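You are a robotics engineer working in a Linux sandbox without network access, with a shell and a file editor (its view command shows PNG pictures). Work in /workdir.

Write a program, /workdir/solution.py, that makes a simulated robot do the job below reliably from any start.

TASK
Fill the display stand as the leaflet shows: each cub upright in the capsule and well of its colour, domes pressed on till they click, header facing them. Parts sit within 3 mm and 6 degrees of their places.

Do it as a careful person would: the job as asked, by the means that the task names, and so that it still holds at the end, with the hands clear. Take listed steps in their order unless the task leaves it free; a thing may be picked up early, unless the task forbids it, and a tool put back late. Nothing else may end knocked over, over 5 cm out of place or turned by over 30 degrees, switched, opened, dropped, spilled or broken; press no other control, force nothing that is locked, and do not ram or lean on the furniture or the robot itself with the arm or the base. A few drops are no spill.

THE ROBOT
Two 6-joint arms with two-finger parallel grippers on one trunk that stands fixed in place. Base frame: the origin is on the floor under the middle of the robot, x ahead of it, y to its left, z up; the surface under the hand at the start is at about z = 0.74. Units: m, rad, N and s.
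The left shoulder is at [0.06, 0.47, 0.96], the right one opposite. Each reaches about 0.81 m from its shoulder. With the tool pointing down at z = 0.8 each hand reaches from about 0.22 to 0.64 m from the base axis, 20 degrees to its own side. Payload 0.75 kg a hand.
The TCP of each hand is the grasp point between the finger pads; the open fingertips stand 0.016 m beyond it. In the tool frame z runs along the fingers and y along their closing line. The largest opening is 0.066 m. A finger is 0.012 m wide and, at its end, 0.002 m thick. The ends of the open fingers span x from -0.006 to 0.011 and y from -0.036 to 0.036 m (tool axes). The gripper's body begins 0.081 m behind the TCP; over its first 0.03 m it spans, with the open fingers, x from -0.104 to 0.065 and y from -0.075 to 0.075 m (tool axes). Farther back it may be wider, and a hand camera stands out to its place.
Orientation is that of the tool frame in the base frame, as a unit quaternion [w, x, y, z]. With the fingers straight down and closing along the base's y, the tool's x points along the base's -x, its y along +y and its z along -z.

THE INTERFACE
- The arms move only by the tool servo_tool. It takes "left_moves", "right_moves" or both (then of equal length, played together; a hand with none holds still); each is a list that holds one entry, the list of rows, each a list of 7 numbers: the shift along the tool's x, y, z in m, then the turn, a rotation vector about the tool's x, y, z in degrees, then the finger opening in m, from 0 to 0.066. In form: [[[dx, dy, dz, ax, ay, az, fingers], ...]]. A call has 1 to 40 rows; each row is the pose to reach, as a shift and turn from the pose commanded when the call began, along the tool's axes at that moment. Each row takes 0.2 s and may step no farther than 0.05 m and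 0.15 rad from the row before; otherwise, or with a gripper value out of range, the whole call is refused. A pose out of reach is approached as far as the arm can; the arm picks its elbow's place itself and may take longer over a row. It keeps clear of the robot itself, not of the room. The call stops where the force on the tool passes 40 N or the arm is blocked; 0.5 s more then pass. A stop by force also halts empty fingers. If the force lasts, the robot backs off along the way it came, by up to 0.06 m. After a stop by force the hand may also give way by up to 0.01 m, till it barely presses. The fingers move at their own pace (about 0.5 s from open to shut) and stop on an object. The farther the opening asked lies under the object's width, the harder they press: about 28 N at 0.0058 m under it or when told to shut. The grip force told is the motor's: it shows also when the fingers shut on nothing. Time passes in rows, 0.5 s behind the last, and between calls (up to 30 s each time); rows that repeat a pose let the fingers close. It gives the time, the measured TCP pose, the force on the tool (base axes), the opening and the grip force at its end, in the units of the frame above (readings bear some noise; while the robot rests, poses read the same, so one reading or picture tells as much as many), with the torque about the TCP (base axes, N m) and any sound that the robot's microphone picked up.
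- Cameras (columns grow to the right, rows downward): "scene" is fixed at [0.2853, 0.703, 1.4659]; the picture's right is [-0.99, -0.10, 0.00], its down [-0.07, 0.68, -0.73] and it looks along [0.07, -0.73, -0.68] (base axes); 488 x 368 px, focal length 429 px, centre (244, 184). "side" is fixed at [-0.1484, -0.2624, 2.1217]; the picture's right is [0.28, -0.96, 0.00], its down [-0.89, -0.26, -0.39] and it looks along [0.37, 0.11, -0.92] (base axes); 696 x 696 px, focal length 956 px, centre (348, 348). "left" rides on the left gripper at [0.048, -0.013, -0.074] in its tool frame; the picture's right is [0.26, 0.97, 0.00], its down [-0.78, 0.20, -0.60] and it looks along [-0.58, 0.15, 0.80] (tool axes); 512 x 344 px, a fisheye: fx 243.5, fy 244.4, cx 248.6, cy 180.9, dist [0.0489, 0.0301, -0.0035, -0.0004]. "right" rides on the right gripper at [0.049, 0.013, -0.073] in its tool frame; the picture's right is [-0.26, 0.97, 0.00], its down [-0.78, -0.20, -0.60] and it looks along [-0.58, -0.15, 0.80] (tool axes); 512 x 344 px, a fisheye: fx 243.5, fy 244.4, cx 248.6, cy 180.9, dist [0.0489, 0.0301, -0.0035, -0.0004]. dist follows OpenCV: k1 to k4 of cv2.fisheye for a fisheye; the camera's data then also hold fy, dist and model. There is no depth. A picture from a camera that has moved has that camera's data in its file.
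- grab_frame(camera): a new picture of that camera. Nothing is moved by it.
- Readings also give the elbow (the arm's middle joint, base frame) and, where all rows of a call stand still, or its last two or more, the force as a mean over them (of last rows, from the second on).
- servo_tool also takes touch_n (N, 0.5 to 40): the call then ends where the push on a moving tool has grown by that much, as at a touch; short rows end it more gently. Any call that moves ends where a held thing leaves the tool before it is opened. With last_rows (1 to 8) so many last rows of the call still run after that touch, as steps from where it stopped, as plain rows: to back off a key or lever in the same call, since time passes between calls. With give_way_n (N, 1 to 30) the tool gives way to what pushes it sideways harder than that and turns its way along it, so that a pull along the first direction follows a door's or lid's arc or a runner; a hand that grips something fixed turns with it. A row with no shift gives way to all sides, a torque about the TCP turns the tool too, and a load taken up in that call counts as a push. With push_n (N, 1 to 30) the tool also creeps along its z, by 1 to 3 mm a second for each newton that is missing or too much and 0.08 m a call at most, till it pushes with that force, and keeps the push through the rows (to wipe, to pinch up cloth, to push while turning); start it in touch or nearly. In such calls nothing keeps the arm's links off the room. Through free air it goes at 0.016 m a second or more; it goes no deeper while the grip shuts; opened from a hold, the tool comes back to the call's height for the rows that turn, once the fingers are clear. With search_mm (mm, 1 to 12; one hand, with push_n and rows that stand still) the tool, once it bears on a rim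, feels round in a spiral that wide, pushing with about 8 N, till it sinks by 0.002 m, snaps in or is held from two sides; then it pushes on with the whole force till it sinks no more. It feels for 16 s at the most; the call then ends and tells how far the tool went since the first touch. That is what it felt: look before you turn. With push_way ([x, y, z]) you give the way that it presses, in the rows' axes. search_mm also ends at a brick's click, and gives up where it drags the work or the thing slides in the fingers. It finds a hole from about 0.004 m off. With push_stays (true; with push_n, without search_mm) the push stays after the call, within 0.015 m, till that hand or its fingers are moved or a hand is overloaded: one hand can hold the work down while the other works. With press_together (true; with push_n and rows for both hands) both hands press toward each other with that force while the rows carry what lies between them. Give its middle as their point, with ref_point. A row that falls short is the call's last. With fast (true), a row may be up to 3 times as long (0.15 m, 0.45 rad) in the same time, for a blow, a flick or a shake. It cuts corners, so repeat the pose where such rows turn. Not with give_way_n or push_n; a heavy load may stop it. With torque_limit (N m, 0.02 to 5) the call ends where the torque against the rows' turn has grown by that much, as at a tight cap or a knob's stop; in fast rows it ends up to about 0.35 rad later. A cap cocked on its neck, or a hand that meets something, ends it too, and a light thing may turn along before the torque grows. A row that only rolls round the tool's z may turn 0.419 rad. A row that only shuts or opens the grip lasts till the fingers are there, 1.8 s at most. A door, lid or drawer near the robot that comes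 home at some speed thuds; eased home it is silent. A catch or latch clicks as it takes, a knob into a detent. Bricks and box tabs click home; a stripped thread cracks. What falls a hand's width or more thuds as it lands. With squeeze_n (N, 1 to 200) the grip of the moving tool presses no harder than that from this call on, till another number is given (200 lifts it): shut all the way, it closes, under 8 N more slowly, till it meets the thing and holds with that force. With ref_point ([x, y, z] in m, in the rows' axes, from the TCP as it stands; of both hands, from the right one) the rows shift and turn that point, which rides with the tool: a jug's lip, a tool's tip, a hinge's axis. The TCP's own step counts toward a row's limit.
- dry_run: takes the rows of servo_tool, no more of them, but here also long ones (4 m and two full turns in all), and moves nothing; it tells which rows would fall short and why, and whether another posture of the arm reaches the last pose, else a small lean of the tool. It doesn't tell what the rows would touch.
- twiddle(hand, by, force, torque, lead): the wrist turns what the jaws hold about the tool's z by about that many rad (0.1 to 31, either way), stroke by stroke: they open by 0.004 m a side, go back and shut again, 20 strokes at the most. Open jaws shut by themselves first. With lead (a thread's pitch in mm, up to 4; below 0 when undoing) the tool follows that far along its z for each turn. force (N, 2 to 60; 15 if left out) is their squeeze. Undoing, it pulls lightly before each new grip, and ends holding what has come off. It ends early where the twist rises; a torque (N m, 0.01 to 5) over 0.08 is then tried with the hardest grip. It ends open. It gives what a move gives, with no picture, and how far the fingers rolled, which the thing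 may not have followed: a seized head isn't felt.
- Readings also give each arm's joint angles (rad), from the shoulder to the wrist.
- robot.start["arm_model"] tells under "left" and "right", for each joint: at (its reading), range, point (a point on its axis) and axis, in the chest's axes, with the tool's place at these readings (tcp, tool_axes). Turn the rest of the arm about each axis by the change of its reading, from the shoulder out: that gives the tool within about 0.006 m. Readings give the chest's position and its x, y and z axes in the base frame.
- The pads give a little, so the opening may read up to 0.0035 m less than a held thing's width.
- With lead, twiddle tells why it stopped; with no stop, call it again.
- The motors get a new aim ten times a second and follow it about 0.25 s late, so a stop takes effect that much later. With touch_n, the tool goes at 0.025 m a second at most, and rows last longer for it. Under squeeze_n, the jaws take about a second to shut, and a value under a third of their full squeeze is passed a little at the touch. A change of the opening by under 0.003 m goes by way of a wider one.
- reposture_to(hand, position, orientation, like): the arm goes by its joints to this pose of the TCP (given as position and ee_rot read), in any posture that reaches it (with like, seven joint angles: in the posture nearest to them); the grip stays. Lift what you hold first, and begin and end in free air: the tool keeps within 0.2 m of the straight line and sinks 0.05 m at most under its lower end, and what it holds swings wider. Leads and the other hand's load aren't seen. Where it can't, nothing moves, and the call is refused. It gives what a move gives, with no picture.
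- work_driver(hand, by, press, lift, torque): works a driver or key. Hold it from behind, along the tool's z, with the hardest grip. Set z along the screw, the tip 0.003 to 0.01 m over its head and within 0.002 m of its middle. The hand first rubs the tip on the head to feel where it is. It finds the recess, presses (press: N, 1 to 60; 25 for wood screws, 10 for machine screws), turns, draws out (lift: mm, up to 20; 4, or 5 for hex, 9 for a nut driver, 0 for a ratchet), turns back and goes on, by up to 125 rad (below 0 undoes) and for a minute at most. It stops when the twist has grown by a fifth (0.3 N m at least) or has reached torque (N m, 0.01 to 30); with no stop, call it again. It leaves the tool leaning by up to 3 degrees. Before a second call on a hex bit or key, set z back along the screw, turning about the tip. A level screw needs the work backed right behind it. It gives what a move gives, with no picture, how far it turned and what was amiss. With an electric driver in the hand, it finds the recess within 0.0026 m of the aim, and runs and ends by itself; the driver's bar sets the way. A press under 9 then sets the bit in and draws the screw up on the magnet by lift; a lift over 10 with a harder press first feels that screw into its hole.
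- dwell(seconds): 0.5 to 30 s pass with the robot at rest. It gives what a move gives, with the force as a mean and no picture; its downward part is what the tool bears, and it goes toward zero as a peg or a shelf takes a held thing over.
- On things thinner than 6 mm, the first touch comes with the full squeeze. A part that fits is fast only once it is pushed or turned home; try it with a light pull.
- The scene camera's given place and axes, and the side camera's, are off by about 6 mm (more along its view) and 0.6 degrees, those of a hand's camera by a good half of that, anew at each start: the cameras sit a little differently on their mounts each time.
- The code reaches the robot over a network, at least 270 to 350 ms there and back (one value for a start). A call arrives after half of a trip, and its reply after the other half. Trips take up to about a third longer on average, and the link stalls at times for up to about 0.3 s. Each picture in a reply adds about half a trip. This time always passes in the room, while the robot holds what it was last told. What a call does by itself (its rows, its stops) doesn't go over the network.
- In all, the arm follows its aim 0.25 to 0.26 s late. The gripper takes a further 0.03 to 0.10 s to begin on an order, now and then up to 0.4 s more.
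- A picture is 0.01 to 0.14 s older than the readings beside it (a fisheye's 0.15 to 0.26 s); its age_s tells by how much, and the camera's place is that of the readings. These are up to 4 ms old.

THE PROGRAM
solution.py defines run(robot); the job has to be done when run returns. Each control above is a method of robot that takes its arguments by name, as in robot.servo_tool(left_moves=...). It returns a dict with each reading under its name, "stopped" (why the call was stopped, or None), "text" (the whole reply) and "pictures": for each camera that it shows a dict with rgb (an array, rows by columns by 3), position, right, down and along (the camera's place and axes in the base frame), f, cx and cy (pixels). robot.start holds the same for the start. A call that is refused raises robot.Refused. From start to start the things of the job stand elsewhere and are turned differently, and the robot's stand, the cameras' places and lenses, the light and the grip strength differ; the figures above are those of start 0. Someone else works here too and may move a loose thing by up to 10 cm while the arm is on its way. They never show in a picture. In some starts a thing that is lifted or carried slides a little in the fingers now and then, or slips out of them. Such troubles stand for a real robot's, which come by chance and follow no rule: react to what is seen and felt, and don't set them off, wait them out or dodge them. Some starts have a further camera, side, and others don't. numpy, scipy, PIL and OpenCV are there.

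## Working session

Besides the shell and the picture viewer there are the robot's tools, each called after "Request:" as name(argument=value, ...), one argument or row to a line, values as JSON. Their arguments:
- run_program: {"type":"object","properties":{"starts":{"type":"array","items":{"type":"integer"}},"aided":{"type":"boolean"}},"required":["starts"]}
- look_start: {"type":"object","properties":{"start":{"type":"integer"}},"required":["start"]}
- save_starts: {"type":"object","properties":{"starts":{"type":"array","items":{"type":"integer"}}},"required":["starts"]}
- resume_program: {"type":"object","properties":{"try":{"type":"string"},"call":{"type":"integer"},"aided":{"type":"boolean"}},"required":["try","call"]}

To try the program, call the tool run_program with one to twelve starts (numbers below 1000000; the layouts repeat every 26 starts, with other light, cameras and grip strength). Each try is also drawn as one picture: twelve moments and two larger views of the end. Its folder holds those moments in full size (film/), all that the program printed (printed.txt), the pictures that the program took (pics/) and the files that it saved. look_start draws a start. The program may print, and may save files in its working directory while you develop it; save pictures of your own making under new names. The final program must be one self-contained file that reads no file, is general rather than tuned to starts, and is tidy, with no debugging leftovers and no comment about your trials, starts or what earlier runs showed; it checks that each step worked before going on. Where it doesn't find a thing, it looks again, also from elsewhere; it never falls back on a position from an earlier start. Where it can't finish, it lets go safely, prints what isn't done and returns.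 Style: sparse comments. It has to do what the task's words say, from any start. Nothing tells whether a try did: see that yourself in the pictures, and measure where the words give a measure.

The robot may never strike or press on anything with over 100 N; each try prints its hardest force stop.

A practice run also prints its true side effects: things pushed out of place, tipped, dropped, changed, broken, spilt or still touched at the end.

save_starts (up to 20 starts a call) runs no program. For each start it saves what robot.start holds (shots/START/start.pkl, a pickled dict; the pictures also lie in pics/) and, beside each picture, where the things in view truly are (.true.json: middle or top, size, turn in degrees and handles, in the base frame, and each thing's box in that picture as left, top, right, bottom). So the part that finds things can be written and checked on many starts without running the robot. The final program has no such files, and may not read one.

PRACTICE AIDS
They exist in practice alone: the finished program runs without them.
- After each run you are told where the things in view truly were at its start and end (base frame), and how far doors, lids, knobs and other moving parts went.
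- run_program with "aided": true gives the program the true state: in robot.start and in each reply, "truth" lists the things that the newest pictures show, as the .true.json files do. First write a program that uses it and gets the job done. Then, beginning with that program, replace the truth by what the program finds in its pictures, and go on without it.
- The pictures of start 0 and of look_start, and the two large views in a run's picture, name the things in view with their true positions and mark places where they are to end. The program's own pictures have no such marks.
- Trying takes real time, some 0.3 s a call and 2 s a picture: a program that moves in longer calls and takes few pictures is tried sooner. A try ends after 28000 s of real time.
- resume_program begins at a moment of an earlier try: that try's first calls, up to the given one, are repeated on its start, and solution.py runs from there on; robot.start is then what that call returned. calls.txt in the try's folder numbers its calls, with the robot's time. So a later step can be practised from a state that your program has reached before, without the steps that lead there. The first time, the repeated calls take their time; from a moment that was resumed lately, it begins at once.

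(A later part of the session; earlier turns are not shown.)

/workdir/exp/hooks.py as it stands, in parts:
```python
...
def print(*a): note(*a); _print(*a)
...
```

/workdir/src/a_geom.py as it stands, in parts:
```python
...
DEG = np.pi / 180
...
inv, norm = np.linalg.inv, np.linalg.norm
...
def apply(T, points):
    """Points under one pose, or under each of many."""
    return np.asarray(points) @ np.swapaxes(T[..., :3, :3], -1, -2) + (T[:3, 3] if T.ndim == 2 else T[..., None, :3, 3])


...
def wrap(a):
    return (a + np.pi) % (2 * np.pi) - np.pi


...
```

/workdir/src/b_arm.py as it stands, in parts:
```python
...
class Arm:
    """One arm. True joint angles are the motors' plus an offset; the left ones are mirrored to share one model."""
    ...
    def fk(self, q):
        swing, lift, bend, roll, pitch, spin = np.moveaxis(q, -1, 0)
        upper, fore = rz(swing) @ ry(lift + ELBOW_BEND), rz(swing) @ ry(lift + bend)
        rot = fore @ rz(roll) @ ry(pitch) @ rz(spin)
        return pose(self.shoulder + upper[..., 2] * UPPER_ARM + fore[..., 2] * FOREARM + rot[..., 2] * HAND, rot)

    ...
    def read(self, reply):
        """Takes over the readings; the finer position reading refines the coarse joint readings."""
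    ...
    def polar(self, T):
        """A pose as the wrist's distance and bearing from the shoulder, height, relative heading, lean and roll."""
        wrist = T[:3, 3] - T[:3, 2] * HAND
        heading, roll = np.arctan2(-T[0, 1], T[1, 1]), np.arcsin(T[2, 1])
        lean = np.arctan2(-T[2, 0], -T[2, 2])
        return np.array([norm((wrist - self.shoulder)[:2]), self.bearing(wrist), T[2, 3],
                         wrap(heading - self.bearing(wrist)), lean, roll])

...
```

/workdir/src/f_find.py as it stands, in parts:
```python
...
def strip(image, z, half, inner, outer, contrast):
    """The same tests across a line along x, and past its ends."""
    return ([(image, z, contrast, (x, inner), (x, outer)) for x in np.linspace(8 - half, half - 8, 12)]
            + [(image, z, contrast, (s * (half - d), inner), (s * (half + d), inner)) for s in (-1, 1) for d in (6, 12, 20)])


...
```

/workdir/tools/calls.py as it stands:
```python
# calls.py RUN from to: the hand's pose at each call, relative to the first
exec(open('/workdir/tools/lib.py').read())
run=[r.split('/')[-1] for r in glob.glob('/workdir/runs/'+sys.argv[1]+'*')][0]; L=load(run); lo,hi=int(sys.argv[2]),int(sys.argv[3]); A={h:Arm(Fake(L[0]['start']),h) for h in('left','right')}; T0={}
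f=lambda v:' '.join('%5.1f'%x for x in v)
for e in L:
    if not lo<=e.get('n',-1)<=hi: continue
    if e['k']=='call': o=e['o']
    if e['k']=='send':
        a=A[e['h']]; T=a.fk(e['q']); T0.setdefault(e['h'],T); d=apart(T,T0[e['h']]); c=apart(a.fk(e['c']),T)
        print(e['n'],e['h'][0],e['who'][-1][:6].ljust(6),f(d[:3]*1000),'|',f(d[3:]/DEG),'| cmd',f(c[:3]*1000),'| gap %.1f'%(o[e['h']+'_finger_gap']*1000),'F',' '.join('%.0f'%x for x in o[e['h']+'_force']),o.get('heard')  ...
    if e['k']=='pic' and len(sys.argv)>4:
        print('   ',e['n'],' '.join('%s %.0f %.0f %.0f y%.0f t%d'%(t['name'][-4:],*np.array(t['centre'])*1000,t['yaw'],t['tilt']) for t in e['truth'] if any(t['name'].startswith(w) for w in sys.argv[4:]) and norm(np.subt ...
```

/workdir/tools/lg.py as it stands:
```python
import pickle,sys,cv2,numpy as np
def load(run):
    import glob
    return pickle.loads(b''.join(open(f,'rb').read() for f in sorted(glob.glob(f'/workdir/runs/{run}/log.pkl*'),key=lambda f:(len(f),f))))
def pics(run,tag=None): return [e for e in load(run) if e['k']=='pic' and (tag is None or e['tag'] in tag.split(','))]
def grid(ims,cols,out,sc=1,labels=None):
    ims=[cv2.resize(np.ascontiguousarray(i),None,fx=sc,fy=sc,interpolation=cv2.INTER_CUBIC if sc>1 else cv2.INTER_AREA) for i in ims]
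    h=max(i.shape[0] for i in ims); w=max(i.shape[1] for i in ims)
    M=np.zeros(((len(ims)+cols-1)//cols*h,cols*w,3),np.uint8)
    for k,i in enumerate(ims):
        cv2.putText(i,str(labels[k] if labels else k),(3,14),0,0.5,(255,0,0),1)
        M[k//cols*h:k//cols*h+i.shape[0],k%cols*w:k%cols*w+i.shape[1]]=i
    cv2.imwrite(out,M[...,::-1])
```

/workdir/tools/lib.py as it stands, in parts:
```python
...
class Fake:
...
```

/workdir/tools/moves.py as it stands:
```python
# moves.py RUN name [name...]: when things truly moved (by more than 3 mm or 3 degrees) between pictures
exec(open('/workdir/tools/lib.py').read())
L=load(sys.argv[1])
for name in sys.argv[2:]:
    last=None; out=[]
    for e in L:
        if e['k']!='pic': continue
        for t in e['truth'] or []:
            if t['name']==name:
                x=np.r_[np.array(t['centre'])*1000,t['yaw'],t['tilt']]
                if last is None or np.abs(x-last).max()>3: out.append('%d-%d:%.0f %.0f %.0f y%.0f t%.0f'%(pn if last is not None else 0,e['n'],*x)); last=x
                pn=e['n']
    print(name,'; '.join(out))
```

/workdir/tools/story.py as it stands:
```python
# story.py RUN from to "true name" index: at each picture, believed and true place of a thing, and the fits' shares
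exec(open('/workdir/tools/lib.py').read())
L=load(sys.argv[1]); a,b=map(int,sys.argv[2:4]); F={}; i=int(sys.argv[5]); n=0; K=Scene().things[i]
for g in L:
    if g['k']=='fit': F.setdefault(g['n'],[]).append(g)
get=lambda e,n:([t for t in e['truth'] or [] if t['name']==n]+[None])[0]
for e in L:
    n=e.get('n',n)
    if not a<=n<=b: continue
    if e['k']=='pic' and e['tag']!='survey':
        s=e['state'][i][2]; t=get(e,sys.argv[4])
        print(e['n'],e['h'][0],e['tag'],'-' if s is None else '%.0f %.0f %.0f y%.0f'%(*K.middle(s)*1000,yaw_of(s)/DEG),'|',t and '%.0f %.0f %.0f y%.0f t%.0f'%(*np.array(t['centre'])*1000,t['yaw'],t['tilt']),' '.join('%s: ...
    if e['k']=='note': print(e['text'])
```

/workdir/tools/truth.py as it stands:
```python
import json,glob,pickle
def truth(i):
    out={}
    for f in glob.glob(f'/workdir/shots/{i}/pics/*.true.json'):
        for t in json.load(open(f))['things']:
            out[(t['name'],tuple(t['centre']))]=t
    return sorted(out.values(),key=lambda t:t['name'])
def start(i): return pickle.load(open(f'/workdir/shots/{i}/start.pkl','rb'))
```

View /workdir/runs/034_start17/film.png

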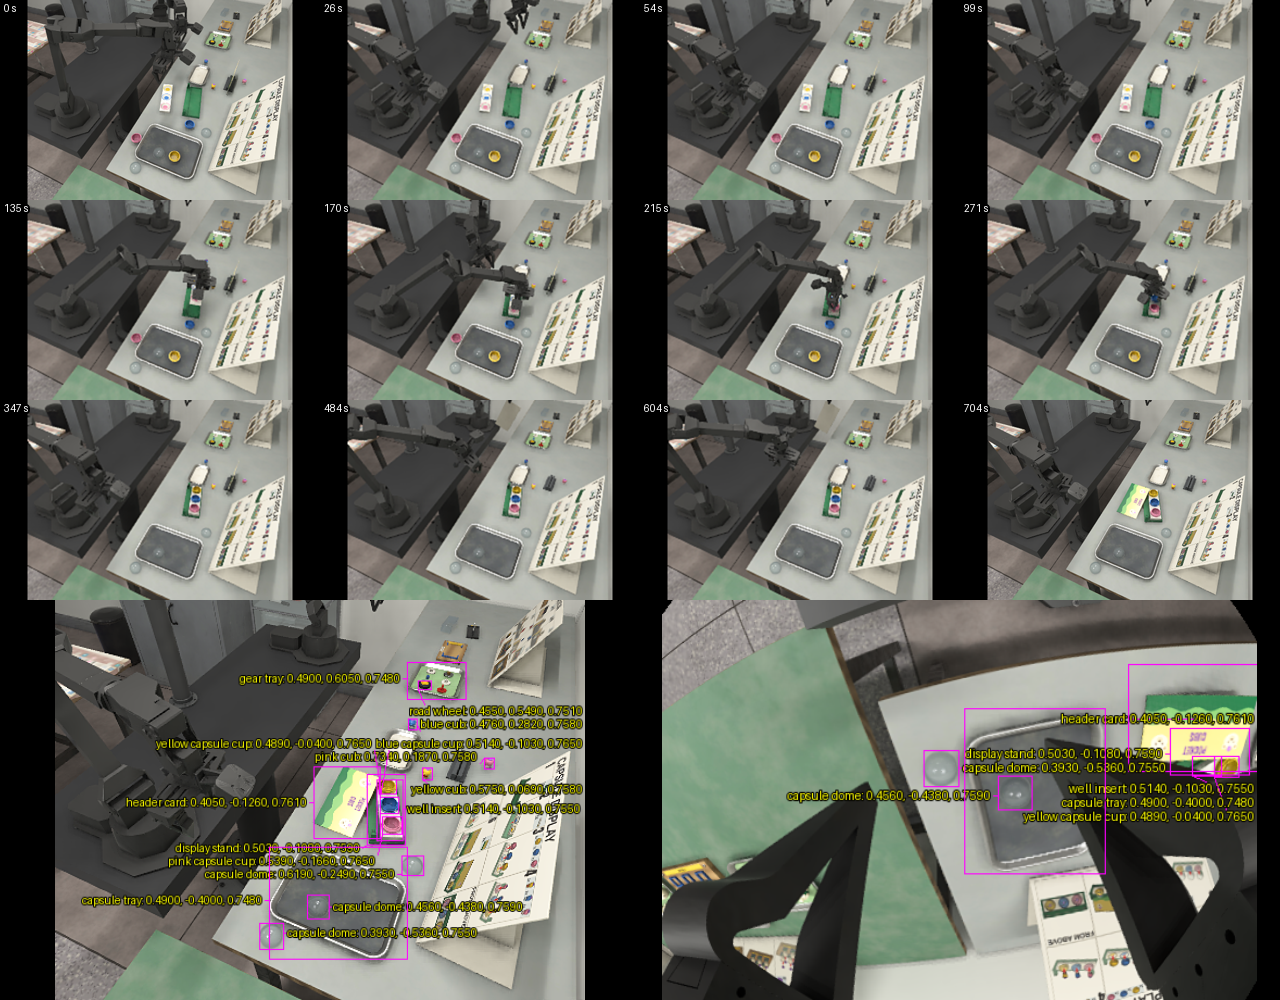

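```bash
cd /workdir && export OMP_NUM_THREADS=1; cat tools/lib.py | head -40; cat exp/hooks.py | head -70; cat > /tmp/a.py <<'E'
exec(open('/workdir/tools/lib.py').read())
L=load('034_start17'); A=Arm(Fake(L[0]['start']),'left')
for e in L:
    if e['k']=='pic' and e['n'] in(156,164):
        H=A.fk(e['q']+e['off']); C=e['state'][11][2]; ih=inv(H)@C
        print(e['n'],np.round(H[:3,3],3),np.round(A.polar(H)/(1,DEG,1,DEG,DEG,DEG),2),'pinch in card',np.round(inv(ih)[:3,3],3))
    if e['k']=='send' and e['n'] in(165,168):
        H=A.fk(e['q']); C=H@ih
        print(e['n'],np.round(H[:3,3],3),np.round(A.polar(H)/(1,DEG,1,DEG,DEG,DEG),2)); print(np.round(apply(C,np.array([(-.1,0,0),(.1,0,0),(.1,0,.09),(-.1,0,.09)])),3))
    if e['k']=='call' and e['n'] in(165,168,170,171): print(e['o']['stopped'],e['o']['left_elbow'],e['o']['text'][:300])
E
python /tmp/a.py
```

```text
import glob,sys,pickle
sys.path.insert(0,'/workdir/tools')
for _f in sorted(glob.glob('/workdir/src/*.py')): exec(compile(open(_f).read(),_f,'exec'))
from lg import load,pics,grid
from truth import truth,start
np.set_printoptions(precision=3,suppress=True,linewidth=200)
class Fake:
    def __init__(s,st): s.start=st
def tT(t,z=None): return flat(t['centre'][0],t['centre'][1],np.radians(t['yaw']),t['foot_top_z'][0] if z is None else z)
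def views(run,tags=None):
    i=int(run.split('start')[1]); st=start(i); arms={}; out=[]
    for s in('left','right'):
        A=arms[s]=Arm(Fake(st),s); A.v0=View(st['pictures'][s],A); find_mount(A,[A.v0])
    for e in pics(run,tags):
        A=arms[e['h']]; A.motor=A.ik(camera_pose(e['pic'])@inv(A.given_mount)); A.gap=e['g']; v=View(e['pic'],A,A.v0.white); v.tag=e['tag']; v.truth=e['truth']; v.raw=e['pic']['rgb']; out.append(v)
    return arms,out
def show(v,sc=2):
    return cv2.resize(np.clip(v.rgb*170,0,255).astype(np.uint8),None,fx=sc,fy=sc,interpolation=cv2.INTER_CUBIC)
def dots(im,uv,sc=2,col=(255,0,0),r=1):
    for u in np.reshape(uv,(-1,2)):
        if np.abs(u).max()<5000: cv2.circle(im,tuple(np.round((u+.5)*sc-.5).astype(int).tolist()),r,col,-1)
def tr(i,name): return [t for t in truth(i) if t['name']==name][0]
def calib_truth(run,arms,V,name='well insert',shape=None,sel=None):
    shape=shape or insert_edges
    i=int(run.split('start')[1]); T0=tT(tr(i,name)); S=[]
    for v in V:
        if sel and v.tag not in sel: continue
        if not v.clear(v.project(apply(T0,np.array([[-.07,0,0],[0,0,0],[.07,0,0]])))).sum()>=2: continue
        T=search([v],shape,T0,0.03,0.002,np.radians([-4,0,4])); T,q,t=fit([v],shape,T,[.05,.05,.02,.1,.1,.2],(6,4,3,2))
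        if q>0.6 and len(t[0][0])>120: S.append((v,t[0]))
    for A in arms.values():
        mine=[s for s in S if s[0].arm is A]
        if not mine: continue
        def f(x,sc):
            A.offset=x[:6]; return np.concatenate([softened(misses(v.lens,inv(v.pose)@T0@flat(*x[6:],0),t),sc)/np.sqrt(len(t[0])/10) for v,t in mine]+[x[:6]/.04,x[6:]/[.0003,.0003,.005]])
        x=np.zeros(9)
        for sc in(30,1): x=x+solve(lambda d:f(x+d,sc),9,30)
        f(x,1); print(run,A.side,len(mine),np.degrees(x[:6]),x[6:]*1000,np.round([np.median(abs(misses(v.lens,inv(v.pose)@T0@flat(*x[6:],0),t))) for v,t in mine],1))
def ortho(v,T,xr,yr,res,ax=(0,1),c=0):
    a,b=np.meshgrid(np.arange(xr[0],xr[1],res),np.arange(yr[1],yr[0],-res)); P=np.full(a.shape+(3,),float(c)); P[...,ax[0]]=a; P[...,ax[1]]=b


import pickle,time,traceback,sys
LOG=[]
class Spy:
    def __init__(s,robot): s.robot=robot; s.Refused=robot.Refused; s.start=robot.start; s.n=0; s.truth=robot.start.get('truth'); s.t=0
    def __getattr__(s,name):
        def call(**k):
            if s.n>1400 or time.process_time()>900: raise RuntimeError('cap')
            o=getattr(s.robot,name)(**k); s.n+=1; s.t=o.get('time',s.t)
            if o.get('truth'): s.truth=o['truth']
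            who=[f.name for f in traceback.extract_stack()[:-1] if f.name not in('send','nudge','<lambda>','look','run','<module>')][-3:]
            if name=='grab_frame':
                s.pic=o
                if k['camera']=='scene': LOG.append(dict(k='scene',n=s.n,pic=o['pictures']['scene'],truth=o.get('truth')))
            else:
                extra=[l for l in o['text'].split('\n') if not l.startswith(('time','left_','right_','chest'))]
                LOG.append(dict(k='call',n=s.n,name=name,who=who,opt={a:b for a,b in k.items() if 'moves' not in a},o={a:b for a,b in o.items() if a not in('pictures','truth')}))
            return o
        return call
def _state(job): return [(t.kind,t.colour,None if t.T is None else t.T.copy(),t.mounted) for t in job.scene.things]
_look=Job.look
def look(self,arm):
    v=_look(self,arm); o=self.robot.pic
    LOG.append(dict(k='pic',n=self.robot.n,h=arm.side,cam=arm.side,q=arm.motor,off=arm.offset.copy(),tag=[f.name for f in traceback.extract_stack()[:-1] if f.name not in('<lambda>',)][-1],pic=o['pictures'][arm.side],g=arm.gap,truth=o.get('truth'),state=_state(self),held=self.scene.things.index(arm.held) if arm.held else None))
    v.n=self.robot.n
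    return v
Job.look=look
_measure=Scene.measure
def measure(self,things,views,*a,**k):
    T0=things[0].T.copy(); r=_measure(self,things,views,*a,**k)
    LOG.append(dict(k='fit',n=getattr(views,"n",0),who=traceback.extract_stack()[-2].name,what=str(things[0]),i=self.things.index(things[0]),T0=T0,T=r[0],share=r[1],rest=r[2:]))
    return r
Scene.measure=measure
_steer=Arm.steer
def steer(self,goal,*a,**k):
    r=_steer(self,goal,*a,**k); d,w=self.miss(goal)
    LOG.append(dict(k='steer',n=self.robot.n,h=self.side,d=d,w=w,ok=r,gap=self.gap,who=traceback.extract_stack()[-2].name))
    return r
Arm.steer=steer
_glide=Arm.glide
def glide(self,goal,*a):
    n=self.robot.n; _glide(self,goal,*a); d,w=self.miss(goal)
    LOG.append(dict(k='glide',n=self.robot.n,h=self.side,d=d,w=w,tries=self.robot.n-n,who=traceback.extract_stack()[-2].name,what=str(self.held)))
Arm.glide=glide
_sink=Arm.sink
def sink(self,goal):
    d0=self.miss(goal)[0]; _sink(self,goal); d,w=self.miss(goal)
    LOG.append(dict(k='sink',n=self.robot.n,h=self.side,d0=d0,d=d,w=w,what=str(self.held)))
Arm.sink=sink
np.set_printoptions(precision=1,suppress=True)
def note(*a): LOG.append(dict(k='note',text=' '.join(map(str,a))))
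_print=print
def print(*a): note(*a); _print(*a)
def logged(main,robot):
    LOG.append(dict(k='start',start=robot.start)); t0=time.process_time(); spy=Spy(robot)
    try: main(spy)
    except Exception: print('\n'.join(l for l in traceback.format_exc().split('\n') if not l.startswith('    '))[-400:])
    finally:
        _print('calls',spy.n,'cpu %.0f'%(time.process_time()-t0),'t',spy.t,'MB',__import__('resource').getrusage(0).ru_maxrss//1024); b=pickle.dumps(LOG); [open('log.pkl'+('.%d'%k if k else ''),'wb').write(b[i:i+35000000]) for k,i in enumerate(range(0,len(b),35000000))]
_send=Arm.send
def send(self,*a,**k):
    before=self.motor; r=_send(self,*a,**k)
    LOG.append(dict(k='send',n=self.robot.n,h=self.side,c=self.ik(self.command),q=self.motor,q0=before,ok=r,who=[f.name for f in traceback.extract_stack()[:-1]][-3:]))
    return r
Arm.send=send
_sad=Scene.see_against_display
def sad(self,thing,views,w):
    r=_sad(self,thing,views,w)
    for v in views:
156 [0.668 0.239 0.847] [  0.59 -10.94   0.85  96.91 -35.82 -12.24] pinch in card [-0.095 -0.005  0.104]
164 [0.65  0.245 0.881] [  0.58 -10.65   0.88  97.55 -35.87 -10.28] pinch in card [-0.098 -0.     0.093]
None [-0.0382, 0.4497, 1.2489] time: 382.2
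left_position: [0.2767, 0.4989, 1.0427]
left_ee_rot: [0.048, -0.001, 0.999, -0.023]
left_force: [25.5, -0.6, 17.9]
left_wrist_torque: [-0.02, -0.75, 0.6]
left_finger_gap: 0.0041
left_grip_force: 33.0
left_joint angles: [-0.192, -0.524, 0.0, 2.122, 0.065, 1.459, -0.194]
left_elbow: [-0.03
165 [0.277 0.499 1.043] [  0.2   10.99   1.04 -10.99   5.47  -2.73]
[[0.339 0.496 0.974]
 [0.188 0.489 0.843]
 [0.129 0.493 0.911]
 [0.28  0.499 1.042]]
None [-0.0382, 0.4497, 1.2489] time: 388.5
left_position: [0.2023, 0.4873, 1.2125]
left_ee_rot: [-0.02, 0.018, 0.999, -0.029]
left_force: [3.4, 2.5, 4.3]
left_wrist_torque: [-0.02, -0.13, -0.14]
left_finger_gap: 0.0013
left_grip_force: 33.0
left_joint angles: [-0.19, -0.527, 0.0, 1.525, 0.061, 2.192, -0.192]
left_elbow: [-0.0382,
168 [0.202 0.487 1.212] [  0.15  10.89   1.21 -12.9   -2.11  -3.4 ]
[[0.255 0.481 1.136]
 [0.087 0.48  1.027]
 [0.038 0.486 1.102]
 [0.206 0.487 1.212]]
None [-0.0401, 0.4528, 1.2481] time: 390.9
left_position: [0.2016, 0.4869, 1.2123]
left_ee_rot: [-0.021, 0.019, 0.999, -0.029]
left_force: [1.9, 1.9, 2.2]
left_wrist_torque: [-0.06, -0.09, -0.06]
left_finger_gap: 0.0013
left_grip_force: 33.0
left_joint angles: [-0.187, -0.527, 0.0, 1.527, 0.059, 2.194, -0.192]
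left_elbow: [-0.040
None [-0.0401, 0.4528, 1.2481] time: 392.1
left_position: [0.2012, 0.487, 1.2123]
left_ee_rot: [-0.021, 0.019, 0.999, -0.029]
left_force: [0.8, 1.4, -0.8]
left_wrist_torque: [-0.06, -0.09, -0.09]
left_finger_gap: 0.0013
left_grip_force: 32.7
left_joint angles: [-0.187, -0.529, 0.0, 1.527, 0.059, 2.197, -0.192]
left_elbow: [-0.040
```

```bash
cd /workdir && export OMP_NUM_THREADS=1; cat > /tmp/a.py <<'E'
exec(open('/workdir/tools/lib.py').read())
for run,ns in (('034_start17',(165,168,170,171,202,205,208)),('034_start5',(355,357,358,361))):
    L=load(run)
    if run[-1]=='7': print(L[0]['start']['arm_model']['left']['range'])
    for e in L:
        if e['k']=='call' and e['n'] in ns:
            h='left' if run[-1]=='7' and e['n']<200 else 'right'
            print(e['n'],e['o'][h+'_position'],e['o'][h+'_joint angles'],[l[:330] for l in e['o']['text'].split('\n') if not l.startswith(('time','left_','right_','chest'))])
E
python /tmp/a.py; python tools/story.py 034_start5 225 352 "blue cub" 6 | cut -c1-150
```

```text
[[-3.05433, 3.05433], [-1.81514, 1.22173], [0.0, 0.0], [0.03491, 3.10669], [-3.05433, 3.05433], [-1.8326, 2.19911], [-3.05433, 3.05433]]
165 [0.2767, 0.4989, 1.0427] [-0.192, -0.524, 0.0, 2.122, 0.065, 1.459, -0.194] ["left joints allow a turn about the tool's z of: [2.793, -3.142]", 'the left upper arm leant on something, up to 14 N']
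168 [0.2023, 0.4873, 1.2125] [-0.19, -0.527, 0.0, 1.525, 0.061, 2.192, -0.192] ['left hand out of reach, approached as far as the arm can: row 10 (row 10: joint 5 at its end (1 is at the shoulder); short by 0.007 m and 0.0 rad)', "left joints allow a turn about the tool's z of: [2.793, -3.142]", 'the left upper arm leant on something, up to 12 N']
170 [0.2016, 0.4869, 1.2123] [-0.187, -0.527, 0.0, 1.527, 0.059, 2.194, -0.192] ['left hand out of reach, approached as far as the arm can: row 1 (row 1: joint 5 at its end (1 is at the shoulder); short by 0.006 m and 0.0 rad)', "left joints allow a turn about the tool's z of: [2.793, -3.142]"]
171 [0.2012, 0.487, 1.2123] [-0.187, -0.529, 0.0, 1.527, 0.059, 2.197, -0.192] ['left hand out of reach, approached as far as the arm can: row 1 (row 1: joint 5 at its end (1 is at the shoulder); short by 0.009 m and 0.0 rad)', "left joints allow a turn about the tool's z of: [2.793, -3.142]"]
202 [0.5439, -0.0533, 0.8434] [0.918, 1.189, 0.0, 0.468, -0.737, 1.379, -1.581] ['right hand out of reach, approached as far as the arm can: row 29 (row 29: joint 2 at its end (1 is at the shoulder); short by 0.007 m and 0.0 rad)', "right joints allow a turn about the tool's z of: [4.538, -1.396]", 'stops so far: 1, the hardest at 40 N', 'stopped in row 30 (right hand): the force on the tool passed its limit at 40 N (the readings are from after the stop); the commanded pose is now the measured one']
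205 [0.549, -0.0461, 0.9311] [0.92, 1.134, 0.0, 0.29, -0.724, 1.48, -1.674] ["right joints allow a turn about the tool's z of: [4.712, -1.396]", 'stops so far: 2, the hardest at 40 N', 'stopped in row 20 (right hand): the force on the tool passed its limit at 40 N (the readings are from after the stop); the commanded pose is now the measured one']
208 [0.543, -0.0539, 0.8382] [0.92, 1.189, 0.0, 0.482, -0.737, 1.372, -1.581] ['right hand out of reach, approached as far as the arm can: row 19 (row 19: joint 2 at its end (1 is at the shoulder); short by 0.006 m and 0.0 rad)', "right joints allow a turn about the tool's z of: [4.538, -1.396]", 'stops so far: 3, the hardest at 40 N', 'stopped in row 20 (right hand): the force on the tool passed its limit at 40 N (the readings are from after the stop); the commanded pose is now the measured one']
355 [0.3343, -0.0944, 0.8134] [0.892, 1.004, 0.0, 0.873, -3.026, -1.831, 1.447] ['right hand out of reach, approached as far as the arm can: row 3 (row 3: joint 4, 5 at its end (1 is at the shoulder); short by 0.007 m and 0.0 rad)', "right joints allow a turn about the tool's z of: [1.571, -4.363]"]
357 [0.334, -0.0945, 0.8278] [0.892, 0.962, 0.0, 0.899, -3.026, -1.827, 1.45] ['right hand out of reach, approached as far as the arm can: row 3 (row 3: joint 4, 5 at its end (1 is at the shoulder); short by 0.008 m and 0.0 rad)', "right joints allow a turn about the tool's z of: [1.571, -4.363]"]
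358 [0.3594, -0.1216, 0.8334] [0.764, 0.674, 0.0, 1.361, -2.909, -1.344, 3.054] ['right hand out of reach, approached as far as the arm can: row 21 (row 21: joint 6 at its end (1 is at the shoulder); short by 0.004 m and 0.14 rad)', "right joints allow a turn about the tool's z of: [0.0, -6.109]"]
361 [0.359, -0.1245, 0.8482] [0.759, 0.649, 0.0, 1.354, -2.909, -1.384, 3.06] ['right hand out of reach, approached as far as the arm can: row 1 (row 1: joint 6 at its end (1 is at the shoulder); short by 0.011 m and 0.07 rad)', "right joints allow a turn about the tool's z of: [0.0, -6.109]"]
227 l approach 434 300 762 y0 | 439 299 762 y-173 t0 cub:0.96
230 l approach 434 296 767 y-172 | 439 299 762 y-173 t0 cub:0.95
232 l pick 434 298 767 y-173 | 439 299 762 y-173 t0 cub:0.88
239 l pick 435 296 813 y-172 | 440 297 807 y-173 t1 cub:0.89
241 l see_both 496 3 825 y51 | 501 3 818 y50 t1 cub:0.70 cub:0.75 sta:0.88 cup:0.55
242 l bring_over 496 2 824 y50 | 501 3 818 y50 t1 sta:0.88
244 l see_both 497 -1 804 y51 | 502 0 798 y50 t5 cub:0.75 sta:0.92 cup:0.77
246 l see_both 496 -2 789 y51 | 501 -1 783 y50 t6 cub:0.78 sta:0.85 cup:0.67
248 l see_both 496 -2 789 y51 | 500 -1 783 y50 t4 cub:0.81 sta:0.86 cup:0.68
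251 l see_both 497 -3 782 y50 | 501 -2 776 y49 t5 cub:0.85 sta:0.87 cup:0.76
258 l check 496 -2 783 y51 | 502 -3 777 y35 t23 sta:0.86 cup:0.87 cub:0.37
placed blue cub [0.]
the blue cub does not sit right
262 r approach 494 -6 781 y50 | 502 -3 777 y35 t23 cub:0.40 cub:0.39 cub:0.41 cub:0.85
265 r approach 497 -2 781 y36 | 502 -3 777 y35 t23 cub:0.80
267 r pick 498 -2 783 y36 | 502 -3 777 y35 t23 cub:0.74
274 r pick 500 0 840 y35 | 504 -1 833 y36 t23 cub:0.65 cub:0.67
278 r see_both 493 -7 816 y50 | 498 -7 810 y49 t2 cub:0.76 sta:0.80 cup:0.99
279 r bring_over 492 -6 813 y49 | 498 -7 810 y49 t2 sta:0.81
281 r see_both 492 -5 796 y50 | 497 -6 792 y51 t2 cub:0.79 sta:0.83 cup:0.87
283 r see_both 489 -14 801 y51 | 494 -15 798 y50 t2 cub:0.80 sta:0.78 cup:0.89
285 r see_both 495 -11 821 y51 | 501 -12 818 y51 t3 cub:0.76 sta:0.78 cup:0.97
288 r see_both 498 -6 818 y50 | 503 -7 814 y51 t2 cub:0.81 sta:0.76 cup:0.92
292 r see_both 492 -9 795 y50 | 497 -11 792 y51 t9 cub:0.70 cub:0.72 sta:0.80 cup:0.94
294 r see_both 486 -16 793 y50 | 492 -17 790 y52 t9 cub:0.72 cub:0.72 sta:0.67 cup:0.84
296 r see_both 488 -13 809 y50 | 493 -15 805 y51 t5 cub:0.72 cub:0.72 sta:0.83 cup:0.87
299 r see_both 488 -11 784 y51 | 493 -12 780 y52 t4 cub:0.78 sta:0.74 cup:0.90
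302 r see_both 489 -10 802 y51 | 494 -10 798 y51 t2 cub:0.70 cub:0.72 sta:0.81 cup:0.90
304 r see_both 484 -12 799 y52 | 489 -12 796 y52 t3 cub:0.75 sta:0.80 cup:0.89
306 r see_both 490 -15 813 y51 | 495 -16 810 y52 t4 cub:0.74 sta:0.82 cup:0.85
308 r see_both 492 -16 820 y51 | 497 -17 817 y51 t3 cub:0.73 cub:0.73 sta:0.84 cup:0.95
310 r see_both 493 -17 829 y52 | 499 -18 825 y51 t3 cub:0.75 sta:0.84 cup:0.95
312 r see_both 496 -18 835 y51 | 501 -19 832 y51 t3 cub:0.76 sta:0.85 cup:0.98
315 r see_both 501 -13 786 y50 | 506 -14 783 y51 t6 cub:0.77 sta:0.77 cup:0.41
318 r see_both 490 -10 796 y51 | 495 -10 793 y52 t6 cub:0.65 cub:0.65 sta:0.77 cup:0.32
320 r see_both 488 -10 805 y52 | 493 -12 802 y52 t6 cub:0.65 cub:0.66 sta:0.82 cup:0.39
322 r see_both 489 -12 817 y52 | 494 -14 815 y52 t6 cub:0.63 cub:0.62 sta:0.82 cup:0.15
324 r see_both 493 -15 827 y53 | 498 -16 824 y51 t6 cub:0.68 cub:0.68 sta:0.82 cup:0.35
326 r see_both 494 -15 838 y52 | 500 -17 833 y51 t5 cub:0.64 cub:0.64 sta:0.82 cup:0.32
328 r see_both 496 -16 841 y51 | 501 -18 837 y51 t5 cub:0.62 cub:0.62 sta:0.81 cup:0.24
331 r see_both 504 -11 784 y51 | 507 -12 782 y51 t16 cub:0.32 cub:0.76 sta:0.80 cup:0.23
338 r see_both 311 -14 750 y88 | 314 -12 751 y-68 t83 cub:0.17 cub:0.82 sta:0.77 cup:0.00
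340 r see_both 362 -20 817 y-21 | 366 -17 813 y-17 t60 cub:0.84 sta:0.67 cup:0.09
342 r see_both 365 -23 833 y-16 | 370 -20 829 y-15 t60 cub:0.83 sta:0.68 cup:0.16
344 r see_both 372 -29 846 y-15 | 376 -27 842 y-14 t59 cub:0.86 sta:0.65 cup:0.10
346 r see_both 378 -35 861 y-14 | 383 -33 857 y-13 t59 cub:0.83 sta:0.67 cup:0.05
348 r see_both 385 -40 873 y-13 | 390 -38 869 y-12 t58 cub:0.80 sta:0.68 cup:0.07
351 r see_both 334 -87 786 y-32 | 337 -85 783 y-36 t46 cub:0.85 sta:0.13
the blue cub would not go into its seat
```

```bash
cd /workdir && export OMP_NUM_THREADS=1; cat > /tmp/a.py <<'E'
exec(open('/workdir/tools/lib.py').read())
L=load('034_start5'); A=Arm(Fake(L[0]['start']),'right')
for e in L:
    if e['k']=='call' and 259<=e['n']<=290 and 'servo' in e['name']:
        print(e['n'],e['who'][-2:],e['o']['right_position'],e['o']['right_joint angles'],[l[:130] for l in e['o']['text'].split('\n') if not l.startswith(('time','left','right_','chest','right j'))])
    if e['k']=='send' and e['n'] in(261,264,275): print('   polar',A.polar(A.fk(e['q']))/(1,DEG,1,DEG,DEG,DEG))
E
python /tmp/a.py | cut -c1-220
```

```text
259 ['travel', 'follow'] [0.2665, -0.5047, 1.0279] [-0.147, -0.506, 0.0, 2.157, -0.021, 1.473, -0.152] []
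260 ['travel', 'follow'] [0.2665, -0.5047, 1.0279] [-0.147, -0.506, 0.0, 2.157, -0.021, 1.473, -0.152] []
261 ['travel', 'follow'] [0.493, -0.0026, 0.8394] [0.822, 0.888, 0.0, 0.951, 0.009, 0.904, -0.077] []
   polar [ 0.56  47.063  0.839  3.932 22.809 -1.223]
263 ['travel', 'follow'] [0.4849, -0.0403, 0.8389] [0.848, 0.939, 0.0, 0.822, -0.187, 1.225, -2.34] []
264 ['travel', 'follow'] [0.4957, -0.0002, 0.837] [0.859, 0.963, 0.0, 0.801, -0.131, 1.042, -2.882] []
   polar [  0.575  49.176   0.837 167.403 -20.211   2.355]
266 ['steer', 'steer'] [0.4988, 0.0009, 0.8107] [0.846, 1.075, 0.0, 0.66, -0.091, 1.126, -2.901] []
268 ['steer', 'steer'] [0.4997, 0.0033, 0.7989] [0.848, 1.096, 0.0, 0.656, -0.093, 1.101, -2.897] []
269 ['descend', 'unload'] [0.4996, 0.0046, 0.8006] [0.848, 1.1, 0.0, 0.644, -0.087, 1.11, -2.897] []
270 ['steer', 'steer'] [0.4975, 0.0028, 0.7966] [0.848, 1.093, 0.0, 0.67, -0.087, 1.096, -2.897] []
271 ['take', 'grip'] [0.4972, 0.0022, 0.7963] [0.848, 1.091, 0.0, 0.675, -0.089, 1.094, -2.896] []
272 ['steer', 'steer'] [0.4967, 0.002, 0.8103] [0.848, 1.061, 0.0, 0.689, -0.089, 1.105, -2.896] []
273 ['steer', 'steer'] [0.4996, 0.0033, 0.8522] [0.848, 1.042, 0.0, 0.586, -0.089, 1.223, -2.897] []
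275 ['travel', 'follow'] [0.3942, -0.1623, 0.8386] [0.84, 0.764, 0.0, 1.204, -0.22, 1.566, -0.38] []
276 ['travel', 'follow'] [0.3631, 0.0045, 0.8256] [0.831, 0.752, 0.0, 1.314, 0.637, 0.939, 1.616] []
277 ['travel', 'follow'] [0.486, -0.0065, 0.8286] [0.824, 0.75, 0.0, 1.356, 0.035, 0.368, 3.053] []
280 ['glide', 'glide'] [0.4844, -0.0045, 0.8109] [0.834, 0.782, 0.0, 1.368, -0.033, 0.312, 3.074] []
282 ['glide', 'glide'] [0.482, -0.0139, 0.8164] [0.826, 0.749, 0.0, 1.41, -0.01, 0.316, 3.065] ['right hand out of reach, approached as far as the arm can: row 7 (row 7: joint 6 at its end (1 is at the shoulder); short b
284 ['glide', 'glide'] [0.4887, -0.0114, 0.8364] [0.82, 0.733, 0.0, 1.358, -0.014, 0.393, 3.054] ['right hand out of reach, approached as far as the arm can: row 5 (row 5: joint 6 at its end (1 is at the shoulder); short
286 ['glide', 'glide'] [0.4897, -0.0043, 0.8147] [0.829, 0.782, 0.0, 1.361, -0.038, 0.304, 3.075] []
287 ['glide', 'glide'] [0.4908, -0.0058, 0.8329] [0.826, 0.75, 0.0, 1.349, -0.031, 0.36, 3.067] ['right hand out of reach, approached as far as the arm can: row 8 (row 8: joint 6 at its end (1 is at the shoulder); short 
289 ['glide', 'glide'] [0.4823, -0.006, 0.7967] [0.834, 0.808, 0.0, 1.365, -0.016, 0.312, 3.068] []
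290 ['glide', 'glide'] [0.4824, -0.0073, 0.7964] [0.831, 0.806, 0.0, 1.365, 0.003, 0.318, 3.047] []
```

```bash
cd /workdir && export OMP_NUM_THREADS=1; python tools/cubs.py '034*' '033*'; python tools/calls.py 034_start5 249 257; ls runs/03[23]*/log.pkl* 2>/dev/null | wc -l
```

```text
start11 204 p l bel -0.0 -0.1  3.2 t1 | true  0.7 -0.7 11.0 t1  y 0 | true  0.0  0.0 11.0 t0  y-6 lean -30 head 87
start11 234 b l bel -1.1 -0.6  6.0 t1 | true -0.0 -1.4 11.0 t2  y 3 | true -0.0 -1.4 11.0 t0  y 3 lean -30 head 46
start11 265 y l bel -0.8 -1.4  5.7 t4 | true -0.0 -2.8 10.0 t4  y-2 | true  0.7 -0.7 11.0 t0  y-2 lean -23 head 99
start13 205 p l bel  0.2  0.3  4.5 t5 | true -1.9 -1.1 11.0 t7  y 0 | true -1.0 -0.1 11.0 t0  y-7 lean -37 head -10
start13 235 b l bel -0.2  0.7  4.5 t1 | true -1.0 -0.1 11.0 t2  y-1 | true  0.1 -1.0 11.0 t0  y 2 lean -32 head -1
start13 264 y l bel -0.2 -0.1  5.0 t2 | true -0.9 -1.1 10.0 t1  y 0 | true  0.1 -1.0 11.0 t0  y-1 lean -23 head 0
start14 217 p r bel  0.3  0.1  3.7 t0 | true -0.0 -1.0 10.0 t2  y 0 | true -0.0 -1.0 11.0 t0  y-1 lean -23 head 178
start14 272 b r bel  1.1  1.1  8.1 t0 | true  1.0 -1.0 13.0 t2  y 1 | true -0.0 -1.0 11.0 t0  y-2 lean -32 head 179
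start14 306 y l bel -1.0 -0.9  7.1 t2 | true -0.1 -2.0 12.0 t3  y-1 | true -1.0 -1.0 11.0 t0  y-3 lean -23 head -1
start15 168 p l bel  0.4  0.4  4.0 t0 | true -0.0 -1.0 10.0 t1  y 0 | true -0.0 -1.0 11.0 t0  y-1 lean -24 head -180
start15 218 b l bel -0.5  1.4  4.8 t1 | true  0.0  0.0 11.0 t2  y-1 | true -0.0 -1.0 11.0 t0  y-5 lean -31 head -79
start15 248 y l bel  0.9  0.3  5.5 t0 | true -0.0 -1.0 11.0 t0  y-1 | true -0.0 -2.0 11.0 t0  y-3 lean -23 head -180
start16 192 p l bel  0.1 -1.2  4.4 t2 | true -0.2 -1.0 10.0 t3  y 0 | true -0.2 -1.0 11.0 t0  y-1 lean -22 head 1
start16 223 b l bel  0.0  0.4  6.4 t2 | true  0.0  0.0 11.0 t3  y 0 | true -0.2 -1.0 11.0 t0  y-5 lean -31 head -90
start16 258 y l bel -0.5  1.5  6.5 t2 | true  0.0  0.0 11.0 t2  y 0 | true -0.2 -1.0 11.0 t0  y-1 lean -17 head 0
_start5 217 p r bel  0.6 -0.5  5.7 t3 | true -0.8 -0.6 12.0 t0  y 0 | true -0.8 -0.6 11.0 t0  y 1 lean 8 head -0
_start5 251 b l bel  0.2  0.9  6.3 t4 | true -0.1 -1.4 11.0 t5  y-1 | true  5.5 -1.9 12.0 t23 y-15 lean -30 head 100
_start9 201 p l bel  0.9  0.3  3.1 t1 | true  1.0 -1.0 11.0 t2  y 0 | true  0.0  0.0 11.0 t0  y 0 lean -29 head 180
_start9 245 b l bel  0.4  0.7  5.8 t1 | true -0.0 -1.0 10.0 t3  y 0 | true  0.0  0.0 11.0 t0  y-4 lean -35 head -179
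_start9 294 y r bel -1.3  0.2  4.4 t1 | true -1.0  0.0 11.0 t1  y 1 | true -0.0 -1.0 11.0 t0  y 2 lean -23 head 1
249 l nudge    0.0   0.0   0.0 |   0.0   0.0   0.0 | cmd  -1.3   5.3 -10.6 | gap 24.4 F -4 4 6  
250 l unload   0.3  -0.0   0.1 |  -0.0  -0.0  -0.2 | cmd  -0.8  -1.4   6.1 | gap 24.3 F 0 0 -1  
252 l grip     0.9  -0.0   0.5 |   0.1  -0.3  -0.3 | cmd  -1.4  -1.4   5.7 | gap 24.2 F 4 -3 -1  
253 l grip     2.4   0.7   0.1 |  -0.4  -0.2  -0.1 | cmd  -2.9  -2.1   6.1 | gap 27.6 F 6 -7 -2  
254 l steer    0.5   3.2   9.2 |   0.5   0.7   0.3 | cmd   1.6  -6.9  17.8 | gap 27.6 F 1 -0 -6  
255 l grip     1.0   2.1  12.5 |   0.4   0.2   0.0 | cmd   1.1  -5.8  14.5 | gap 39.7 F 8 -9 -5  
256 l steer    0.8   2.6  25.6 |   0.3   0.2   0.3 | cmd  -0.7  -5.3  15.0 | gap 39.7 F 3 -6 -6  
257 l steer   -0.3   3.2  45.9 |   0.5   0.4   0.1 | cmd   1.9  -3.2  16.2 | gap 39.7 F 0 -0 -6  
0
```

```bash
cd /workdir && cat src/e_shapes.py | sed -n 1,144p
```

```text
# ---------------------------------------------------------------- the parts
# Each part's frame lies under its middle, with z up and the display's front towards -y.

PITCH = 0.068
INSERT = np.array([0.102, 0.027, 0.014])
STAND = 0.001 * np.array([[(-110, -44.4, 0), (110, 44.4, 8)], [(-107.7, -43.8, 8), (107.7, 21.2, 13)],
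                          [(-106.7, 29, 8), (-90, 43, 38)], [(90, 29, 8), (106.7, 43, 38)]])
CUP = lathe([(0.0247 * np.sqrt(1 - ((z - 0.02) / 0.022) ** 2), z) for z in np.linspace(0, 0.0183, 12)] + [(0.0204, 0.0233)])
DOME = lathe([(0.025, 0)] + [(0.025 * np.cos(a), 0.005 + 0.025 * np.sin(a)) for a in np.linspace(0, np.pi / 2, 16)])
CARD = np.array([0.1, 0.0015, 0.11])
HEAD = np.array([0, 0, 0.0229])
FLOWER = np.array([0, 0, 0.0344])
# Head, snout, ears, arms and feet, then the body, then the flower: centre and radii.
CUB = 0.001 * np.array(
    [(0, 0, 22.9, 12.1, 10, 10.7), (0, -9.7, 20, 3.8, 1.8, 2.6)]
    + [(s * x, *rest) for s in (-1, 1) for x, *rest in
       ((10.1, 0, 28.7, 2.5, 1.9, 3), (8, -0.8, 9.1, 2.1, 2.2, 2.5), (4.5, -5.3, 2.3, 2.5, 2.6, 2.1))]
    + [(0, 0, 6, 6.3, 5.8, 7), (0, 0, 34.4, 4, 4, 2.2)]
    + [(-3.4 * y, 3.4 * x, 34.4, 2.9, 2.9, 2.2) for x, y, _ in around(5)])
SLIMMER = {"pink": 0.0, "blue": 0.00037, "yellow": 0.00037}


def well(colour):
    return np.array([(COLOURS.index(colour) - 1) * PITCH, 0, 0])


def stand_edges(eye):
    return [box_outline("green-red", STAND, eye, 0.005, 8), box_outline("green", STAND, eye, 0.015, 5)]


def insert_edges(eye):
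    x, y, z = INSERT
    edges = []
    for colour in COLOURS:
        edges += [circle(colour, well(colour) + z * UP, 0.0244, 40, "ridge"),
                  circle(colour, well(colour) + 0.006 * UP, 0.0127, 20)]
    for s in (-1, 1):
        edges += [straight("light", (-x, s * y, z), (x, s * y, z), (0, s, 0), 30, 0.03),
                  straight("light", (s * x, -y, z), (s * x, y, z), (s, 0, 0), 10)]
    return joined(edges)


def cup_edges(colour, eye, seated):
    """In its well, a cup's outline is lost in the well's ring of the same colour."""
    lip = [circle("dark", 0.0237 * UP, 0.0196, 48), circle("light", 0.0233 * UP, 0.02045, 48, "ridge")]
    return lip if seated else lip + [outline(colour, CUP, eye, 60)]


def cub_edges(colour, eye):
    names = np.array([colour] * 8 + [""] + ["purple"] * 6)
    return lumps_outline(names, CUB[:, :3], CUB[:, 3:] - SLIMMER[colour], eye)


def dome_edges(eye):
    return [outline("glass", 0.975 * DOME, eye, 90)]


def card_edges(eye):
    x, y, z = CARD
    return [box_outline("no blue", np.array([[(-x, -y, 0), (x, y, z)]]), eye, (0.005, 0.005, 0.0025), 1, "step")]


def rim(x, y):
    return [(s * (x - 6), 0, 6, y, 0, 16) for s in (-1, 1)] + [(0, s * (y - 6), x, 6, 0, 16) for s in (-1, 1)]


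# Upright blocks that enclose each kind of thing: x, y, half length, half width, rounding and top, in mm.
BLOCKS = {
    "stand": [(0, 0, 110, 44.4, 0, 8), (0, -11.3, 107.7, 32.5, 0, 13), (-98.4, 36, 8.4, 7, 0, 38),
              (98.4, 36, 8.4, 7, 0, 38)],
    "insert": [(0, 0, 102, 27, 0, 14)],
    "cup": [(0, 0, 0, 0, 24.5, 23)],
    "cub": [(0, 0, 0, 0, 12.5, 37)],
    "dome": [(0, 0, 0, 0, 25, 15), (0, 0, 0, 0, 22, 23), (0, 0, 0, 0, 16, 30)],
    "card": [(0, 0, 100, 2, 0, 110)],
    "holder": [(0, 0, 60, 26, 0, 24)],
    "leaflet": [(0, 0, 215, 100 - 16 * k, 0, 45 * (k + 1)) for k in range(6)],
    "cup tray": rim(100, 135),
    "cub tray": rim(95, 55),
}
ROUND, LONG = ("cup", "dome"), ("insert", "card")
CLOUDS = {"cup": CUP, "dome": DOME,
          "cub": (CUB[:, None, :3] + CUB[:, None, 3:] * unit(np.array(list(np.ndindex(3, 3, 3))) - 1.0)).reshape(-1, 3)}


class Thing:
    def __init__(self, kind, colour="", T=None):
        self.kind, self.colour, self.T = kind, colour, T
        self.sizes = 0.001 * np.array(BLOCKS[kind])
        self.in_hand, self.mounted, self.clicked, self.absent = None, False, False, []

    def __str__(self):
        return f"{self.colour} {self.kind}".strip()

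    def edges(self, eye):
        if self.kind == "cup":
            return cup_edges(self.colour, eye, self.mounted)
        if self.kind == "cub":
            return cub_edges(self.colour, eye)
        return {"stand": stand_edges, "insert": insert_edges, "dome": dome_edges, "card": card_edges}[self.kind](eye)

    @property
    def height(self):
        return self.sizes[:, 5].max()

    @property
    def reach(self):
        """How far the thing extends from its upright axis."""
        return (norm(np.abs(self.sizes[:, :2]) + self.sizes[:, 2:4], axis=1) + self.sizes[:, 4]).max()

    def middle(self, T=None):
        return apply(self.T if T is None else T, self.height / 2 * UP)

    def blocks(self, T=None):
        """Rows of x, y, yaw, half length, half width, rounding, bottom and top."""
        T = self.T if T is None else T
        if tilt_of(T) > 25 * DEG and self.kind in CLOUDS:
            x, y, z = self.middle(T)
            return np.array([(x, y, 0, 0, 0, max(self.reach, self.height / 2), z - self.reach, z + self.reach)])
        rows = []
        for x, y, length, width, rounding, top in self.sizes:
            x, y, z = apply(T, (x, y, top / 2))
            rows.append((x, y, yaw_of(T), length, width, rounding, z - top / 2, z + top / 2))
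        return np.array(rows)

    def footprint(self):
        half = (np.abs(self.sizes[:, :2]) + self.sizes[:, 2:4]).max(0)
        return np.array([(*self.middle()[:2], yaw_of(self.T), *half, self.sizes[0, 4], TABLE, TABLE + self.height)])

    def lowest(self, T):
        return apply(T, CLOUDS.get(self.kind, [0 * UP]))[:, 2].min()

    def resting(self, rot, floor):
        """The thing with other axes, its middle over the same spot and its lowest point on the floor."""
        T = pose(self.middle() - rot[:, 2] * self.height / 2, rot)
        return shifted(T, (floor - self.lowest(T)) * UP)

    def underside(self):
        if self.kind in CLOUDS:
            return np.r_[self.reach * around(12), self.reach * around(12) + self.height * UP]
        length, width = self.sizes[0, 2:4]
        return np.array(list(itertools.product(np.linspace(-length, length, 15), (-width, 0, width), [0])))
```

```bash
cd /workdir && export OMP_NUM_THREADS=1; python tools/story.py 034_start5 158 172 "yellow capsule cup" 4 | cut -c1-150; python tools/moves.py 034_start5 "well insert" | cut -c1-600; cat > tools/yaws.py <<'E'
# yaws.py RUNS: the cub's measured and true turn at each look through the dome
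exec(open('/workdir/tools/lib.py').read())
for run in sorted(r.split('/')[-1] for p in sys.argv[1:] for r in glob.glob('/workdir/runs/'+p) if glob.glob(r+'/log.pkl')):
    L=load(run); out=[]; last={}
    for e in L:
        if e['k']=='pic':
            T={t['name']:t for t in e['truth'] or []}; last.update(T)
        if e['k']=='note' and 'dome [' in e['text']:
            c=e['text'].split()[1]; x=e['text'].split('[')[1].strip(']').split()
            y=wrap((last[c+' cub']['yaw']-last['display stand']['yaw'])*DEG)/DEG
            out.append('%s%s %s/%.0f'%(e['text'][0],c[0].upper(),x[-1] if len(x)>1 else '-',y))
    print(run[-7:],'  '.join(out))
E
python tools/yaws.py '034*'
```

```text
161 r see_both 539 52 781 y-30 | 544 52 777 y-76 t1 cup:0.61 sta:0.81
164 r see_both 540 52 771 y-30 | 545 53 768 y-76 t0 cup:0.65 sta:0.74
168 r check 540 52 771 y-30 | 543 51 766 y-75 t0 sta:0.91 cup:0.77
placed yellow cup [2.2 1.1 0.7 0. ]
the yellow cup does not sit right
171 l approach 539 51 769 y51 | 543 51 766 y-75 t0 cup:0.94
well insert 0-4:333 3 747 y-94 t0; 45-50:331 5 793 y-93 t0; 50-53:349 21 794 y80 t1; 53-62:344 23 747 y79 t0; 64-70:345 24 793 y79 t1; 70-73:497 -3 831 y51 t1; 75-77:495 -2 778 y50 t1; 78-80:497 -4 769 y50 t1; 81-84:498 -4 756 y50 t0; 348-351:438 -53 755 y54 t0
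start11 cP -5.6/-5  cP 0.1/0  pP 1.2/1  cB 6.8/6  cB 0.2/0  pB 1.3/0  cY -3.8/-4  cY 0.6/0  pY -0.2/0
start13 cP -7.3/-8  cP -0.9/-1  pP -2./-2  cB -1./-1  pB -1.9/-2  cY -1./-2  pY -2./-2
start14 cP -0.4/-1  pP -0.5/-1  cB -0.7/-1  pB -1.4/-1  cY -6.6/-5  cY 0./1  pY 1.4/1
start15 cP 1.2/0  pP 0.8/0  cB -5.3/-5  cB 0.6/0  pB 0.3/0  cY -2.5/-2  pY -1.5/-2
start16 cP -9.9/-11  cP -0.3/-1  pP -0.2/-1  cB -3.8/-4  cB 0.1/0  pB 0.1/0  cY -1.2/-2  pY -1.9/-2
start17 
_start5 
_start9 cP -2.2/-2  pP -3.5/-3  cB -3./-3  cB 0.2/1  pB 1.1/2  cY 1.1/2  pY 0.1/1
```

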